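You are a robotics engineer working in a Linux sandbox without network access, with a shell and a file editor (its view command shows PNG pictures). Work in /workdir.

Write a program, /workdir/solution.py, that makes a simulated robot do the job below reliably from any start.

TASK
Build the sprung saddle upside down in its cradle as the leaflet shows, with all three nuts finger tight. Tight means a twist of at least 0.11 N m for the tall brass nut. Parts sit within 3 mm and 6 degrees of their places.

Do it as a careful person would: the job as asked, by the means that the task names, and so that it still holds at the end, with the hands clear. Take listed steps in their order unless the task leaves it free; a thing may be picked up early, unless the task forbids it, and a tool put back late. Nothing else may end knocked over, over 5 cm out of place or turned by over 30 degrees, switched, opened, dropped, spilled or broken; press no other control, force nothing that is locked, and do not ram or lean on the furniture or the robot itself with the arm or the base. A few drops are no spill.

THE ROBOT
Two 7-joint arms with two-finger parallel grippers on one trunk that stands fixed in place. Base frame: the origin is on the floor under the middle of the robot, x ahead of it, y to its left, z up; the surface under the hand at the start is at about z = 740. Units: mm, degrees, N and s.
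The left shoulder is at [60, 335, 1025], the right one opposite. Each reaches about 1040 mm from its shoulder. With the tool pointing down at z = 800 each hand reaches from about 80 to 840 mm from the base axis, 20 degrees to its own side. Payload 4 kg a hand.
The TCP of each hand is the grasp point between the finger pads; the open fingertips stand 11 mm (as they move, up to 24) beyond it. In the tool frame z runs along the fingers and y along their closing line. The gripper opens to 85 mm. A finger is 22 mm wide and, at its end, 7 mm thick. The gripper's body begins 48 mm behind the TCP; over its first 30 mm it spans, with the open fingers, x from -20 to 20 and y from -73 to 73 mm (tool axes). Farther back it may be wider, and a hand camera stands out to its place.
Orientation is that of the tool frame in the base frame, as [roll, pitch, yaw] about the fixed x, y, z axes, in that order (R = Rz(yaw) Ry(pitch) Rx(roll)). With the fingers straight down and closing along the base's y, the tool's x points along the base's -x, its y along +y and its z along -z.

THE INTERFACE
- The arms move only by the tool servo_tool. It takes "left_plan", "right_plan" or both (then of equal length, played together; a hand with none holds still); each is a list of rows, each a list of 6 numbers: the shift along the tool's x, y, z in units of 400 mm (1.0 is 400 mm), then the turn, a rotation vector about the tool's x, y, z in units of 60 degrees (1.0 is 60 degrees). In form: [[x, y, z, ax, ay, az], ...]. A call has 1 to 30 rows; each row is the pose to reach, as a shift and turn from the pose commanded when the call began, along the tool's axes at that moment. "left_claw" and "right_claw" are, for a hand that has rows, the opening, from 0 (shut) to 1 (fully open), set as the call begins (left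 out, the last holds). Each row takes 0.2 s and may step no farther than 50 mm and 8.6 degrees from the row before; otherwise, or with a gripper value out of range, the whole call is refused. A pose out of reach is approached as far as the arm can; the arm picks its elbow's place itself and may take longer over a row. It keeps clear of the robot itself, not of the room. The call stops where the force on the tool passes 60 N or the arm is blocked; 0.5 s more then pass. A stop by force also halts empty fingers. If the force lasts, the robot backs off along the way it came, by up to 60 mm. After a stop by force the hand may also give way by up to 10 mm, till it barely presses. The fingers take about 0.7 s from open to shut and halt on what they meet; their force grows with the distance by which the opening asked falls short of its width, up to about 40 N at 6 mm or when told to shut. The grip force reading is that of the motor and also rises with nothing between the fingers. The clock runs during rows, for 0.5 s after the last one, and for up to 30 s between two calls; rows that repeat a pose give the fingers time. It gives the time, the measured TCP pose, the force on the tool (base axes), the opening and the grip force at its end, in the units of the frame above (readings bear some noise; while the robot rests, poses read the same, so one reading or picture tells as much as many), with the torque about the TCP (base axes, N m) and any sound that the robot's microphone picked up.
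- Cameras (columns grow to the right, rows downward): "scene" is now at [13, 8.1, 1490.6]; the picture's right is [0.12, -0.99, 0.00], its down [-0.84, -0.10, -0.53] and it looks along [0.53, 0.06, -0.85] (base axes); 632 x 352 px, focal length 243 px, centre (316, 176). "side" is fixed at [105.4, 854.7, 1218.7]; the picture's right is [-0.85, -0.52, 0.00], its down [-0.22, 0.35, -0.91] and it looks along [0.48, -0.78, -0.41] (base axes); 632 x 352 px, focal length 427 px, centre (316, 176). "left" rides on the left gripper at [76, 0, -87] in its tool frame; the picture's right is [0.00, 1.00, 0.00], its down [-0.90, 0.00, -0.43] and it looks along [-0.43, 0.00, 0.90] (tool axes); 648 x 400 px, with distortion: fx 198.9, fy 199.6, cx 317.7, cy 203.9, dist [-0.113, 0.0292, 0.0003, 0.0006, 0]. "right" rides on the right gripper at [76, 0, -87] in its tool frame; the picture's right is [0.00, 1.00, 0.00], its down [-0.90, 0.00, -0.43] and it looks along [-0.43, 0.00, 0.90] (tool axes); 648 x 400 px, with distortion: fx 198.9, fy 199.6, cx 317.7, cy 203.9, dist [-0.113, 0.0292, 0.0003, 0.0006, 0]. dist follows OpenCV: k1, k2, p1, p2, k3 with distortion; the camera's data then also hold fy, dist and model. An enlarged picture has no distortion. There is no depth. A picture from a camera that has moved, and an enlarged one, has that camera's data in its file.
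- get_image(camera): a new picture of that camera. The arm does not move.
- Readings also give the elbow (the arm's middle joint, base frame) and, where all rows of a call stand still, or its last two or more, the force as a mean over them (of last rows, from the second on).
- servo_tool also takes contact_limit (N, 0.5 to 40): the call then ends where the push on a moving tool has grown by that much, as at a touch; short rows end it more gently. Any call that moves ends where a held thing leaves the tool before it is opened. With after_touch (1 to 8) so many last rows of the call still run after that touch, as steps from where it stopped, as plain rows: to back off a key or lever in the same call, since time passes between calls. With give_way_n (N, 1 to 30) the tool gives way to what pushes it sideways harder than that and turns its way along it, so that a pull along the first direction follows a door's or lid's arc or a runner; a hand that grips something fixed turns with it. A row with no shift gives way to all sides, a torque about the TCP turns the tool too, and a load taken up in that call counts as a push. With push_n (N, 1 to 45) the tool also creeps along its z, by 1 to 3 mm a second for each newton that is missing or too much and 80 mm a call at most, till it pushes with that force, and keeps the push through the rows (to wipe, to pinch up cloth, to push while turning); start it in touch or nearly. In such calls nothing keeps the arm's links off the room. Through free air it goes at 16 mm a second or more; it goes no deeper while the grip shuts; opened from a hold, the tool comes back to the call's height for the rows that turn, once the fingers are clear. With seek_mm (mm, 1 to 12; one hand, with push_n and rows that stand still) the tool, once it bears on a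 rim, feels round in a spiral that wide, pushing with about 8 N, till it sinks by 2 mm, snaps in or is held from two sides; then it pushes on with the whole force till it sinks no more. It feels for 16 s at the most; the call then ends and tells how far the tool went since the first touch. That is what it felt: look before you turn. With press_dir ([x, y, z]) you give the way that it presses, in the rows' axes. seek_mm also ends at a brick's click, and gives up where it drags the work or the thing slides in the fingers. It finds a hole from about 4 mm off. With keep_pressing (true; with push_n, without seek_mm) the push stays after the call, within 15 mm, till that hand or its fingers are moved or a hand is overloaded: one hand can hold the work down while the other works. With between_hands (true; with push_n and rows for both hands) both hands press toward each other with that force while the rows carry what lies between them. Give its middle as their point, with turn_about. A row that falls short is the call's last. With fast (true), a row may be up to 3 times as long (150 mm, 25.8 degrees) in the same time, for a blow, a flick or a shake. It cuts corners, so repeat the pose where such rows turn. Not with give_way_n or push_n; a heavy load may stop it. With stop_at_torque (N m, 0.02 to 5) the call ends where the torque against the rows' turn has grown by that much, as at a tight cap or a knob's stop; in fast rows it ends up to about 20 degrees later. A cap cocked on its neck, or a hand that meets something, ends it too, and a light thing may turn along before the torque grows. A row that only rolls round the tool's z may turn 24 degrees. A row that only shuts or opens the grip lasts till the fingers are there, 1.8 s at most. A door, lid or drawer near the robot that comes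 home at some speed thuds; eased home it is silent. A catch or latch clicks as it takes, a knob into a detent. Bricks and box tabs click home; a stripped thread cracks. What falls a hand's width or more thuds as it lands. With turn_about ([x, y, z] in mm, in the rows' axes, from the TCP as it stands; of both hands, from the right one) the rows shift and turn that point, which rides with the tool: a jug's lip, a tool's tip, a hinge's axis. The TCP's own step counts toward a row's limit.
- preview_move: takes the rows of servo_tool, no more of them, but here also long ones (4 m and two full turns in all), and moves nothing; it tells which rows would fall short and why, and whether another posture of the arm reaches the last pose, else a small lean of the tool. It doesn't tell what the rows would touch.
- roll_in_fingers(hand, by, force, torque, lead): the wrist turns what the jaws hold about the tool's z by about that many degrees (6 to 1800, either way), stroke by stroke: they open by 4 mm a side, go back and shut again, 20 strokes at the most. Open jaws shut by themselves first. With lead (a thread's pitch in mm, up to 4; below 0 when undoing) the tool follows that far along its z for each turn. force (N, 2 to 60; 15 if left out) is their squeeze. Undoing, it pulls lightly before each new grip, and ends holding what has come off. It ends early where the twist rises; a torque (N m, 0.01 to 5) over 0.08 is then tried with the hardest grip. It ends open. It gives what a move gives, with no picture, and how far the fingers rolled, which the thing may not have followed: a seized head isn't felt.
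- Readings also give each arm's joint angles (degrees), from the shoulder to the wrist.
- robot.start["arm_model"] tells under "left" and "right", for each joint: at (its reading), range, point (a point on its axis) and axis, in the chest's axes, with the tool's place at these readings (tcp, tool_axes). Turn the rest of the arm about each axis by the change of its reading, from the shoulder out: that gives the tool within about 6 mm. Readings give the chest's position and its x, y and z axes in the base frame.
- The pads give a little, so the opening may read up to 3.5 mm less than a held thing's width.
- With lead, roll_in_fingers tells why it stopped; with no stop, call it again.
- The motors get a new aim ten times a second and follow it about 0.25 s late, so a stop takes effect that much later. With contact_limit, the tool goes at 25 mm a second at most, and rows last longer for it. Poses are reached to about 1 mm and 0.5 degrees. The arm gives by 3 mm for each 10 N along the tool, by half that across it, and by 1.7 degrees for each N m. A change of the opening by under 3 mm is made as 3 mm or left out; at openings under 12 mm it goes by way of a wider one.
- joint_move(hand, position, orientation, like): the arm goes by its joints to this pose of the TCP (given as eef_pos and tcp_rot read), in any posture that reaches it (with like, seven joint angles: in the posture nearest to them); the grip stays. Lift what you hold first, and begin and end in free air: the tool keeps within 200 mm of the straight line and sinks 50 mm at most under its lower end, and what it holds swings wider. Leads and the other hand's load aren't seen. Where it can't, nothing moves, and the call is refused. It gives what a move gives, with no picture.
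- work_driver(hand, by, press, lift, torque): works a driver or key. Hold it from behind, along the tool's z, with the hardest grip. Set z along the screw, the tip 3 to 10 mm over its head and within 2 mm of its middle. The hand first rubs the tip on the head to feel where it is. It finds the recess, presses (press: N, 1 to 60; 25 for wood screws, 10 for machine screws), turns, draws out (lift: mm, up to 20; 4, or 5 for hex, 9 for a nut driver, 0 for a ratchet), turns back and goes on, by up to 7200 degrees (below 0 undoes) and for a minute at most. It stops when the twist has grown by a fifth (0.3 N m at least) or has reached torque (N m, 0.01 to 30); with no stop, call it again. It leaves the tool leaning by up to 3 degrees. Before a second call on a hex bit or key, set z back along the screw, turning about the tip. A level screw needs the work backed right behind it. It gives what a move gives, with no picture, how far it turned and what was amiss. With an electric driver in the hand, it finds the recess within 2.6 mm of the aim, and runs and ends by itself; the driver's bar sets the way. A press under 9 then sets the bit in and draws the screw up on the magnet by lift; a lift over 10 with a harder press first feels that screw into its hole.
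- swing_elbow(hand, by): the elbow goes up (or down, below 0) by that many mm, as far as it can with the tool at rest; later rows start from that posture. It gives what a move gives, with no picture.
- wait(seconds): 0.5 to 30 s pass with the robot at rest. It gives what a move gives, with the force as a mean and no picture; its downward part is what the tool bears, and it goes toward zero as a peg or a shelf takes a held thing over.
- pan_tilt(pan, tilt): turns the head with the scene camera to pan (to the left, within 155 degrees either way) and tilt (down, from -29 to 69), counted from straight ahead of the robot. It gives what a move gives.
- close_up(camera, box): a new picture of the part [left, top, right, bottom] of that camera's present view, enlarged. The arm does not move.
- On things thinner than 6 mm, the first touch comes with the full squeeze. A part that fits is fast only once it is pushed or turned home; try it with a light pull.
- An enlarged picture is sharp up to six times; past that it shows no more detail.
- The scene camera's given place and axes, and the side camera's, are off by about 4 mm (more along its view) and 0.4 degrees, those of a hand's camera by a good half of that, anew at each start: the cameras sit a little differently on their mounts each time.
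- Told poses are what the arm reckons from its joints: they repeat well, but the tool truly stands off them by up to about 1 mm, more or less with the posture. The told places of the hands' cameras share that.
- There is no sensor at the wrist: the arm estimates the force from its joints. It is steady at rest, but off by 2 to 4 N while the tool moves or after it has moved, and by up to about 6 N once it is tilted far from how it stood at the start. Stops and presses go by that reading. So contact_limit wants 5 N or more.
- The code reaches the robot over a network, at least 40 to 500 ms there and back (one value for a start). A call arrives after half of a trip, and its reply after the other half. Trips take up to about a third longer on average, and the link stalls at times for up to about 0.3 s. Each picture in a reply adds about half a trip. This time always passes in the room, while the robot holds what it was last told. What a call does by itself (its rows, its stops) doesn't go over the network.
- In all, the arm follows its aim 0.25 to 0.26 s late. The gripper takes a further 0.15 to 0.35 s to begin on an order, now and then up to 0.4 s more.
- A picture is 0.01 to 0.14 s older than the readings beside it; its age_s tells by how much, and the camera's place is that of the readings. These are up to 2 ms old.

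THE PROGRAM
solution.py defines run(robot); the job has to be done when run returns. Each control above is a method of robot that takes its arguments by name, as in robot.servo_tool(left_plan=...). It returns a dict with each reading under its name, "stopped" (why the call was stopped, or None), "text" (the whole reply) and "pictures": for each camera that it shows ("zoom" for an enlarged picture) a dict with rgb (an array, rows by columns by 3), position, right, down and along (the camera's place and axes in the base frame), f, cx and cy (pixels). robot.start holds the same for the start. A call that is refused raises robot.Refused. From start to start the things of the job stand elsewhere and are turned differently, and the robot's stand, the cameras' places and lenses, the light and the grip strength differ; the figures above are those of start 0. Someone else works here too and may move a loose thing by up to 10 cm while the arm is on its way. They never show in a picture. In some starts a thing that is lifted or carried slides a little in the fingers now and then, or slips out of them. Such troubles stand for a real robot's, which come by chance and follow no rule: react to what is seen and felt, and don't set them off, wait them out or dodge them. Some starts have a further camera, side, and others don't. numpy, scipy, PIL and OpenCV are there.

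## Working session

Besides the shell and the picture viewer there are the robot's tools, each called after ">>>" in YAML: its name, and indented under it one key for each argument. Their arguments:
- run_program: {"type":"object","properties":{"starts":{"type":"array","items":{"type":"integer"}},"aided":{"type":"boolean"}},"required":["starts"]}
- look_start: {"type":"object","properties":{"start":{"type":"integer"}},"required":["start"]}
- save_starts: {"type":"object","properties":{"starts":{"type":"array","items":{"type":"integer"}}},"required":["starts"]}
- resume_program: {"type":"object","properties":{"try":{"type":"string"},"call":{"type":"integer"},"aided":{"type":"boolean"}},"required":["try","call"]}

Start 0 reads:
time: 0.0
left_eef_pos: [430.4, 162.3, 1097.5]
left_tcp_rot: [-180.0, 0.0, -179.9]
left_ft_force: [0.0, 0.0, 0.0]
left_moment: [0.0, 0.0, 0.0]
left_grip_width: 85.1
left_grip_force: 0.1
left_joint angles: [-4.5, 16.7, -39.5, 81.3, 10.5, 85.7, 145.3]
left_elbow: [175.9, 345.9, 1429.2]
right_eef_pos: [525.9, -364.7, 1012.3]
right_tcp_rot: [-179.9, 0.1, -179.8]
right_ft_force: [0.0, 0.0, 0.0]
right_moment: [0.0, 0.0, 0.0]
right_grip_width: 85.1
right_grip_force: 0.0
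right_joint angles: [31.5, 30.7, 58.8, 84.9, -26.4, 79.0, -151.3]
right_elbow: [251.8, -221.9, 1384.0]
chest position: [-0.0, 0.0, 1024.8]
chest axes: [[1.0, 0.0004, 0.0], [-0.0004, 1.0, 0.0], [0.0, 0.0, 1.0]]
head pan, tilt: [6.7, 58.0]
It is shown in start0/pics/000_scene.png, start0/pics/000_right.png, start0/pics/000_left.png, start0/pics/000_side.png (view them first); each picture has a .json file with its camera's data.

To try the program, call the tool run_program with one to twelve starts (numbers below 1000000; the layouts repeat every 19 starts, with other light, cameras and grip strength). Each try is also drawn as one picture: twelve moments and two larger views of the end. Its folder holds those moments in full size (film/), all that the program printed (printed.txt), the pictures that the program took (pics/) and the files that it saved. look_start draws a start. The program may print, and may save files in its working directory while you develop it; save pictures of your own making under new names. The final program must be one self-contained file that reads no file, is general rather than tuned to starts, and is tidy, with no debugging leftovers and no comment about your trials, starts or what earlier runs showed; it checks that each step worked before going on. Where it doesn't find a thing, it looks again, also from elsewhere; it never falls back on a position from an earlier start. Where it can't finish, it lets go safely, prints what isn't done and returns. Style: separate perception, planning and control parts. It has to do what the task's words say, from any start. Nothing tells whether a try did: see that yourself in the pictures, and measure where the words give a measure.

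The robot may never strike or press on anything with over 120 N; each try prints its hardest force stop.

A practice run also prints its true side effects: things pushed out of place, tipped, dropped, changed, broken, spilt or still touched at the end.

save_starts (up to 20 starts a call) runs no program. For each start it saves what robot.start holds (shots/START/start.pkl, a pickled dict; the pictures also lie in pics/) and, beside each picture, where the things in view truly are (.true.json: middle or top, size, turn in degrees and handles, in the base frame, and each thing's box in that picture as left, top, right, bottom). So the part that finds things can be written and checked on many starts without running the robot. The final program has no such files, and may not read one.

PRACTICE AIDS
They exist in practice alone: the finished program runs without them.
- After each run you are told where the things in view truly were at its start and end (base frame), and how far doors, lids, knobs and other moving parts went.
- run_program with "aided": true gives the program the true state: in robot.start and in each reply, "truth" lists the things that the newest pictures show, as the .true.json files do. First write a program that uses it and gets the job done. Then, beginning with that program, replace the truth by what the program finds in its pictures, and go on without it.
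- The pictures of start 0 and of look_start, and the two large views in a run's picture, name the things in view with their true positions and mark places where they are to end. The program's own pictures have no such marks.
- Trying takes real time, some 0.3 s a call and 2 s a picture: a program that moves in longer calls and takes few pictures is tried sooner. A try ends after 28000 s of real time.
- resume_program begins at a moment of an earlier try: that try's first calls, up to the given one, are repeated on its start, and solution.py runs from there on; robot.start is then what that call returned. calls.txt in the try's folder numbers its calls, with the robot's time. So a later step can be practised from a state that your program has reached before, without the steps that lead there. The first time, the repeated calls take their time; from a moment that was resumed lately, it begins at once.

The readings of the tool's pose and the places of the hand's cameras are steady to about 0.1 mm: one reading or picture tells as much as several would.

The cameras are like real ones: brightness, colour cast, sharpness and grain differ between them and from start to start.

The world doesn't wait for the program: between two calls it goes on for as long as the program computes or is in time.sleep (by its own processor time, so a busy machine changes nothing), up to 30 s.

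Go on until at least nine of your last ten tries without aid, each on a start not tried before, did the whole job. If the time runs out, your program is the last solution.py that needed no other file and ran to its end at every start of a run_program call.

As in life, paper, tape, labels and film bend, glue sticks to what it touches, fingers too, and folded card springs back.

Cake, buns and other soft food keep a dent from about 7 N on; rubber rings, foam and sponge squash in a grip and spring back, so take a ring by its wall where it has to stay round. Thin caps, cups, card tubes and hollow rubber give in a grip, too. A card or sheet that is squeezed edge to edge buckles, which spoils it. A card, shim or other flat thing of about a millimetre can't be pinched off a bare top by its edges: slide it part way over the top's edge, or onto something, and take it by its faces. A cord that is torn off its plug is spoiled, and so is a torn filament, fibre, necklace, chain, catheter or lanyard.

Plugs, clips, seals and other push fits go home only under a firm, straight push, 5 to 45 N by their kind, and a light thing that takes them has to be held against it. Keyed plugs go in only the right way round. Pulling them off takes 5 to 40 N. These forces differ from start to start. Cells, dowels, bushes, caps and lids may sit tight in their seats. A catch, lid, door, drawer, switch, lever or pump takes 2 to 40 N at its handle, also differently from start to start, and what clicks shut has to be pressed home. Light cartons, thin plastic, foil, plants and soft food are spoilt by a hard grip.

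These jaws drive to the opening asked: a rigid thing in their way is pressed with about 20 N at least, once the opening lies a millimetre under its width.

```bash
cd /workdir; ls -laR . | head -50; cat start0/pics/*.json; nproc; free -g; python3 -c "import cv2, scipy, numpy; print(cv2.__version__, scipy.__version__, numpy.__version__)"; python3 --version
```

```text
.:
total 16
drwxr-xr-x  4 agent agent 4096 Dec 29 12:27 .
drwxr-xr-x 22 root  root  4096 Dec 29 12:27 ..
drwxr-xr-x  2 agent agent 4096 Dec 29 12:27 pics
drwxr-xr-x  3 agent agent 4096 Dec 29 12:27 start0

./pics:
total 8
drwxr-xr-x 2 agent agent 4096 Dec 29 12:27 .
drwxr-xr-x 4 agent agent 4096 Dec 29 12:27 ..

./start0:
total 12
drwxr-xr-x 3 agent agent 4096 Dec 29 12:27 .
drwxr-xr-x 4 agent agent 4096 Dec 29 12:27 ..
drwxr-xr-x 2 agent agent 4096 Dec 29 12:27 pics

./start0/pics:
total 1552
drwxr-xr-x 2 agent agent   4096 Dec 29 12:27 .
drwxr-xr-x 3 agent agent   4096 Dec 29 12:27 ..
-rw-r--r-- 1 agent agent    271 Jan  1  1970 000_left.json
-rw-r--r-- 1 agent agent 398747 Jan  1  1970 000_left.png
-rw-r--r-- 1 agent agent    273 Jan  1  1970 000_right.json
-rw-r--r-- 1 agent agent 402114 Jan  1  1970 000_right.png
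-rw-r--r-- 1 agent agent    192 Jan  1  1970 000_scene.json
-rw-r--r-- 1 agent agent 364106 Jan  1  1970 000_scene.png
-rw-r--r-- 1 agent agent    196 Jan  1  1970 000_side.json
-rw-r--r-- 1 agent agent 389688 Jan  1  1970 000_side.png
{"position": [355.4, 162.0, 1184.9], "right": [-0.0014, 1.0, -0.0002], "down": [0.9022, 0.0014, 0.4315], "along": [0.4315, 0.0004, -0.9022], "f": 198.9, "cx": 317.7, "cy": 203.9, "fy": 199.6, "dist": [-0.113, 0.0292, 0.0003, 0.0006, 0], "model": "radial", "age_s": 0.024}{"position": [450.2, -364.8, 1098.8], "right": [-0.0027, 1.0, -0.0019], "down": [0.9016, 0.0033, 0.4325], "along": [0.4325, -0.0006, -0.9017], "f": 198.9, "cx": 317.7, "cy": 203.9, "fy": 199.6, "dist": [-0.113, 0.0292, 0.0003, 0.0006, 0], "model": "radial", "age_s": 0.035}{"position": [13.0, 8.1, 1490.6], "right": [0.1168, -0.9932, 0.0], "down": [-0.8424, -0.0991, -0.5296], "along": [0.526, 0.0619, -0.8483], "f": 243.2, "cx": 316.0, "cy": 176.0, "age_s": 0.042}{"position": [105.4, 854.7, 1218.7], "right": [-0.8519, -0.5238, 0.0], "down": [-0.2158, 0.351, -0.9111], "along": [0.4772, -0.7762, -0.4121], "f": 427.4, "cx": 316.0, "cy": 176.0, "age_s": 0.129}2
               total        used        free      shared  buff/cache   available
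Mem:               3           0           3           0           0           3
Swap:              0           0           0
4.12.0 1.16.1 2.3.5
Python 3.13.15
```

View /workdir/start0/pics/000_scene.png

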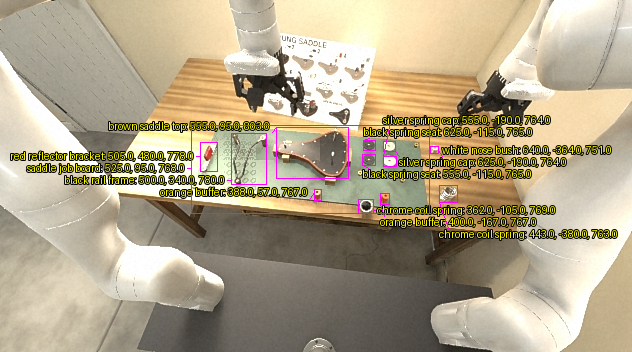

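View /workdir/start0/pics/000_right.png

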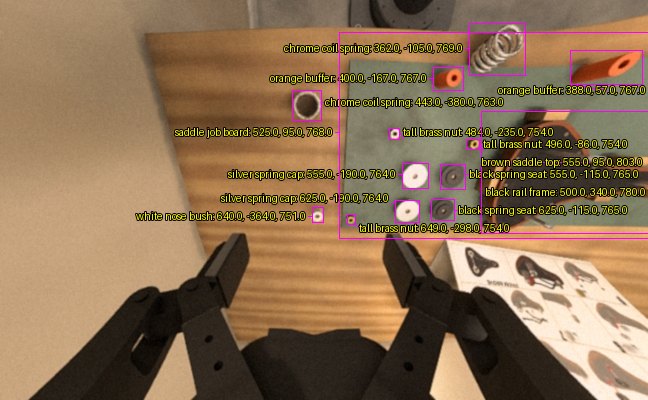

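View /workdir/start0/pics/000_left.png

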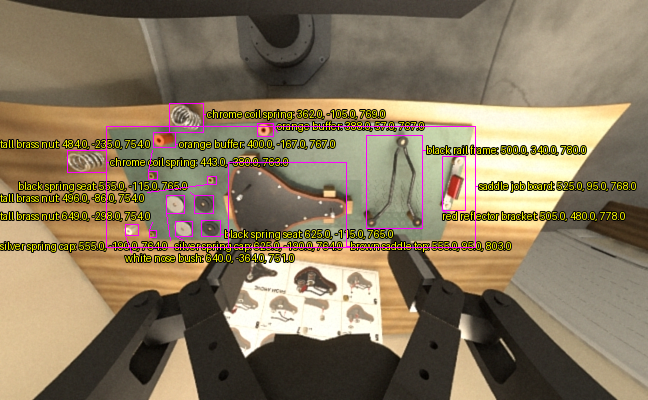

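View /workdir/start0/pics/000_side.png

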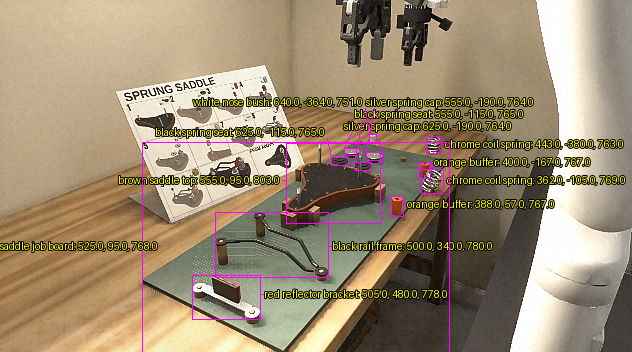

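>>> save_starts:
  starts: [0,1,2,3,4,5,6,7,8,9,10,11,12,13,14,15,16,17,18]

```text
shots/0: start.pkl, pics/000_scene.true.json, pics/000_right.true.json, pics/000_left.true.json, pics/000_side.true.json
shots/1: start.pkl, pics/000_scene.true.json, pics/000_right.true.json, pics/000_left.true.json, pics/000_side.true.json
shots/2: start.pkl, pics/000_scene.true.json, pics/000_right.true.json, pics/000_left.true.json, pics/000_side.true.json
shots/3: start.pkl, pics/000_scene.true.json, pics/000_right.true.json, pics/000_left.true.json, pics/000_side.true.json
shots/4: start.pkl, pics/000_scene.true.json, pics/000_right.true.json, pics/000_left.true.json, pics/000_side.true.json
shots/5: start.pkl, pics/000_scene.true.json, pics/000_right.true.json, pics/000_left.true.json, pics/000_side.true.json
shots/6: start.pkl, pics/000_scene.true.json, pics/000_right.true.json, pics/000_left.true.json, pics/000_side.true.json
shots/7: start.pkl, pics/000_scene.true.json, pics/000_right.true.json, pics/000_left.true.json, pics/000_side.true.json
shots/8: start.pkl, pics/000_scene.true.json, pics/000_right.true.json, pics/000_left.true.json, pics/000_side.true.json
shots/9: start.pkl, pics/000_scene.true.json, pics/000_right.true.json, pics/000_left.true.json, pics/000_side.true.json
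shots/10: start.pkl, pics/000_scene.true.json, pics/000_right.true.json, pics/000_left.true.json, pics/000_side.true.json
shots/11: start.pkl, pics/000_scene.true.json, pics/000_right.true.json, pics/000_left.true.json, pics/000_side.true.json
shots/12: start.pkl, pics/000_scene.true.json, pics/000_right.true.json, pics/000_left.true.json, pics/000_side.true.json
shots/13: start.pkl, pics/000_scene.true.json, pics/000_right.true.json, pics/000_left.true.json, pics/000_side.true.json
shots/14: start.pkl, pics/000_scene.true.json, pics/000_right.true.json, pics/000_left.true.json, pics/000_side.true.json
shots/15: start.pkl, pics/000_scene.true.json, pics/000_right.true.json, pics/000_left.true.json, pics/000_side.true.json
shots/16: start.pkl, pics/000_scene.true.json, pics/000_right.true.json, pics/000_left.true.json, pics/000_side.true.json
shots/17: start.pkl, pics/000_scene.true.json, pics/000_right.true.json, pics/000_left.true.json, pics/000_side.true.json
shots/18: start.pkl, pics/000_scene.true.json, pics/000_right.true.json, pics/000_left.true.json, pics/000_side.true.json
```

```bash
cd /workdir; ls -R shots | head -40; cat shots/0/pics/*scene*.true.json; python3 -c "
import pickle
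d=pickle.load(open('shots/0/start.pkl','rb'))
for k,v in d.items():
    if k!='pictures': print(k, v)
for k,v in d['pictures'].items(): print(k, {a:(b if a!='rgb' else b.shape) for a,b in v.items()})
"
```

```text
shots:
0
1
10
11
12
13
14
15
16
17
18
2
3
4
5
6
7
8
9

shots/0:
pics
start.pkl

shots/0/pics:
000_left.json
000_left.png
000_left.true.json
000_right.json
000_right.png
000_right.true.json
000_scene.json
000_scene.png
000_scene.true.json
000_side.json
000_side.png
000_side.true.json

shots/1:
{"time_s": 0.0, "things": [{"name": "black spring seat", "centre": [625.0, -115.0, 765.0], "size": [46.0, 46.0, 8.0], "yaw": -90.0, "tilt": 0, "foot_top_z": [761.0, 769.0], "box": [363, 140, 375, 150]}, {"name": "orange buffer", "centre": [388.0, 57.0, 767.0], "size": [23.0, 23.0, 36.0], "yaw": -4.0, "tilt": 0, "foot_top_z": [749.0, 785.0], "box": [314, 189, 321, 200]}, {"name": "chrome coil spring", "centre": [362.0, -105.0, 769.0], "size": [42.0, 42.0, 46.0], "yaw": 72.0, "tilt": 20, "foot_top_z": [738.0, 799.0], "box": [358, 199, 373, 213]}, {"name": "silver spring cap", "centre": [625.0, -190.0, 764.0], "size": [46.0, 46.0, 7.0], "yaw": -90.0, "tilt": 0, "foot_top_z": [761.0, 768.0], "box": [383, 141, 395, 151]}, {"name": "black spring seat", "centre": [555.0, -115.0, 765.0], "size": [46.0, 46.0, 8.0], "yaw": -90.0, "tilt": 0, "foot_top_z": [761.0, 769.0], "box": [362, 154, 375, 165]}, {"name": "orange buffer", "centre": [400.0, -167.0, 767.0], "size": [23.0, 23.0, 36.0], "yaw": 150.0, "tilt": 0, "foot_top_z": [749.0, 785.0], "box": [380, 193, 389, 204]}, {"name": "chrome coil spring", "centre": [443.0, -380.0, 763.0], "size": [42.0, 42.0, 46.0], "yaw": 80.0, "tilt": 0, "foot_top_z": [740.0, 786.0], "box": [439, 185, 457, 202]}, {"name": "silver spring cap", "centre":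 [555.0, -190.0, 764.0], "size": [46.0, 46.0, 7.0], "yaw": -90.0, "tilt": 0, "foot_top_z": [761.0, 768.0], "box": [383, 156, 396, 166]}, {"name": "white nose bush", "centre": [640.0, -364.0, 751.0], "size": [22.0, 22.0, 22.0], "yaw": -25.0, "tilt": 0, "foot_top_z": [740.0, 762.0], "box": [430, 146, 438, 153]}, {"name": "black rail frame", "centre": [500.0, 340.0, 780.0], "size": [199.0, 133.0, 42.0], "yaw": 0.0, "tilt": 0, "foot_top_z": [759.0, 801.0], "box": [231, 133, 266, 184]}, {"name": "red reflector bracket", "centre": [505.0, 480.0, 778.0], "size": [24.0, 133.0, 34.0], "yaw": -90.0, "tilt": 0, "foot_top_z": [761.0, 795.0], "box": [200, 142, 217, 171]}, {"name": "tall brass nut", "centre": [649.0, -298.0, 754.0], "size": [14.0, 16.0, 11.0], "yaw": 105.0, "tilt": 0, "foot_top_z": [749.0, 760.0]}, {"name": "tall brass nut", "centre": [496.0, -86.0, 754.0], "size": [14.0, 16.0, 11.0], "yaw": -149.0, "tilt": 0, "foot_top_z": [749.0, 760.0]}, {"name": "tall brass nut", "centre": [484.0, -235.0, 754.0], "size": [14.0, 16.0, 11.0], "yaw": -132.0, "tilt": 0, "foot_top_z": [749.0, 760.0]}, {"name": "brown saddle top", "centre": [555.0, 95.0, 803.0], "size": [260.0, 205.0, 109.0], "yaw": -90.0, "tilt": 0, "foot_top_z": [749.0, 858.0], "box": [276, 127, 348, 178]}, {"name": "saddle job board", "centre": [525.0, 95.0, 768.0], "size": [820.0, 300.0, 56.0], "yaw": -90.0, "tilt": 0, "foot_top_z": [740.0, 796.0], "box": [191, 125, 429, 213]}]}stopped None
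text time: 0.0
left_eef_pos: [430.4, 162.3, 1097.5]
left_tcp_rot: [-180.0, 0.0, -179.9]
left_ft_force: [0.0, 0.0, 0.0]
left_moment: [0.0, 0.0, 0.0]
left_grip_width: 85.1
left_grip_force: 0.1
left_joint angles: [-4.5, 16.7, -39.5, 81.3, 10.5, 85.7, 145.3]
left_elbow: [175.9, 345.9, 1429.2]
right_eef_pos: [525.9, -364.7, 1012.3]
right_tcp_rot: [-179.9, 0.1, -179.8]
right_ft_force: [0.0, 0.0, 0.0]
right_moment: [0.0, 0.0, 0.0]
right_grip_width: 85.1
right_grip_force: 0.0
right_joint angles: [31.5, 30.7, 58.8, 84.9, -26.4, 79.0, -151.3]
right_elbow: [251.8, -221.9, 1384.0]
chest position: [-0.0, 0.0, 1024.8]
chest axes: [[1.0, 0.0004, 0.0], [-0.0004, 1.0, 0.0], [0.0, 0.0, 1.0]]
head pan, tilt: [6.7, 58.0]
time 0.0
left_eef_pos [430.4, 162.3, 1097.5]
left_tcp_rot [-180.0, 0.0, -179.9]
left_ft_force [0.0, 0.0, 0.0]
left_moment [0.0, 0.0, 0.0]
left_grip_width 85.1
left_grip_force 0.1
left_joint angles [-4.5, 16.7, -39.5, 81.3, 10.5, 85.7, 145.3]
left_elbow [175.9, 345.9, 1429.2]
right_eef_pos [525.9, -364.7, 1012.3]
right_tcp_rot [-179.9, 0.1, -179.8]
right_ft_force [0.0, 0.0, 0.0]
right_moment [0.0, 0.0, 0.0]
right_grip_width 85.1
right_grip_force 0.0
right_joint angles [31.5, 30.7, 58.8, 84.9, -26.4, 79.0, -151.3]
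right_elbow [251.8, -221.9, 1384.0]
chest position [-0.0, 0.0, 1024.8]
chest axes [[1.0, 0.0004, 0.0], [-0.0004, 1.0, 0.0], [0.0, 0.0, 1.0]]
head pan, tilt [6.7, 58.0]
arm_model {'left': {'at': [-4.5, 16.67, -39.54, 81.29, 10.53, 85.75, 145.33], 'range': [[-175.0, 175.0], [-126.0, 126.0], [-175.0, 175.0], [2.0, 145.0], [-175.0, 175.0], [-117.0, 117.0], [-175.0, 175.0]], 'point': [[60.0, 330.0, -128.4], [59.6, 335.4, 0.0], [119.2, 346.5, 201.5], [175.9, 346.0, 404.2], [343.5, 222.7, 390.1], [430.3, 162.5, 382.3], [430.3, 162.3, 214.8]], 'axis': [[0.0, 0.0, -1.0], [-0.0785, 0.9969, 0.0], [0.286, 0.0225, 0.958], [0.5474, 0.8167, -0.1826], [0.8208, -0.5665, -0.0736], [0.568, 0.823, -0.0004], [0.0003, -0.0006, -1.0]], 'slides': [False, False, False, False, False, False, False], 'tcp': [430.3, 162.2, 72.8], 'tool_axes': [[-1.0, -0.001, -0.0003], [-0.001, 1.0, -0.0006], [0.0003, -0.0006, -1.0]]}, 'right': {'at': [31.54, 30.75, 58.75, 84.9, -26.37, 79.03, -151.3], 'range': [[-175.0, 175.0], [-126.0, 126.0], [-175.0, 175.0], [2.0, 145.0], [-175.0, 175.0], [-117.0, 117.0], [-175.0, 175.0]], 'point': [[60.0, -330.0, -128.4], [62.8, -334.6, 0.0], [157.8, -283.7, 180.8], [251.8, -222.2, 358.8], [433.8, -314.8, 316.9], [525.3, -364.4, 297.0], [525.6, -364.6, 129.5]], 'axis': [[0.0, 0.0, 1.0], [-0.5231, 0.8523, 0.0], [-0.4357, -0.2675, -0.8594], [0.3549, 0.8264, -0.4371], [-0.8626, 0.4697, 0.1878], [0.4781, 0.8783, -0.001], [-0.0017, 0.002, 1.0]], 'slides': [False, False, False, False, False, False, False], 'tcp': [525.9, -364.9, -12.5], 'tool_axes': [[-1.0, -0.0025, -0.0017], [-0.0025, 1.0, -0.002], [0.0017, -0.002, -1.0]]}}
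scene {'position': array([  13. ,    8.1, 1490.6]), 'right': array([ 0.1168, -0.9932,  0.    ]), 'down': array([-0.8424, -0.0991, -0.5296]), 'along': array([ 0.526 ,  0.0619, -0.8483]), 'f': 243.2, 'cx': 316.0, 'cy': 176.0, 'age_s': 0.042, 'rgb': (352, 632, 3)}
right {'position': array([ 450.2, -364.8, 1098.8]), 'right': array([-0.0027,  1.    , -0.0019]), 'down': array([0.9016, 0.0033, 0.4325]), 'along': array([ 4.325e-01, -6.000e-04, -9.017e-01]), 'f': 198.9, 'cx': 317.7, 'cy': 203.9, 'fy': 199.6, 'dist': array([-0.113 ,  0.0292,  0.0003,  0.0006,  0.    ]), 'model': 'radial', 'age_s': 0.035, 'rgb': (400, 648, 3)}
left {'position': array([ 355.4,  162. , 1184.9]), 'right': array([-1.4e-03,  1.0e+00, -2.0e-04]), 'down': array([0.9022, 0.0014, 0.4315]), 'along': array([ 4.315e-01,  4.000e-04, -9.022e-01]), 'f': 198.9, 'cx': 317.7, 'cy': 203.9, 'fy': 199.6, 'dist': array([-0.113 ,  0.0292,  0.0003,  0.0006,  0.    ]), 'model': 'radial', 'age_s': 0.024, 'rgb': (400, 648, 3)}
side {'position': array([ 105.4,  854.7, 1218.7]), 'right': array([-0.8519, -0.5238,  0.    ]), 'down': array([-0.2158,  0.351 , -0.9111]), 'along': array([ 0.4772, -0.7762, -0.4121]), 'f': 427.4, 'cx': 316.0, 'cy': 176.0, 'age_s': 0.129, 'rgb': (352, 632, 3)}
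```

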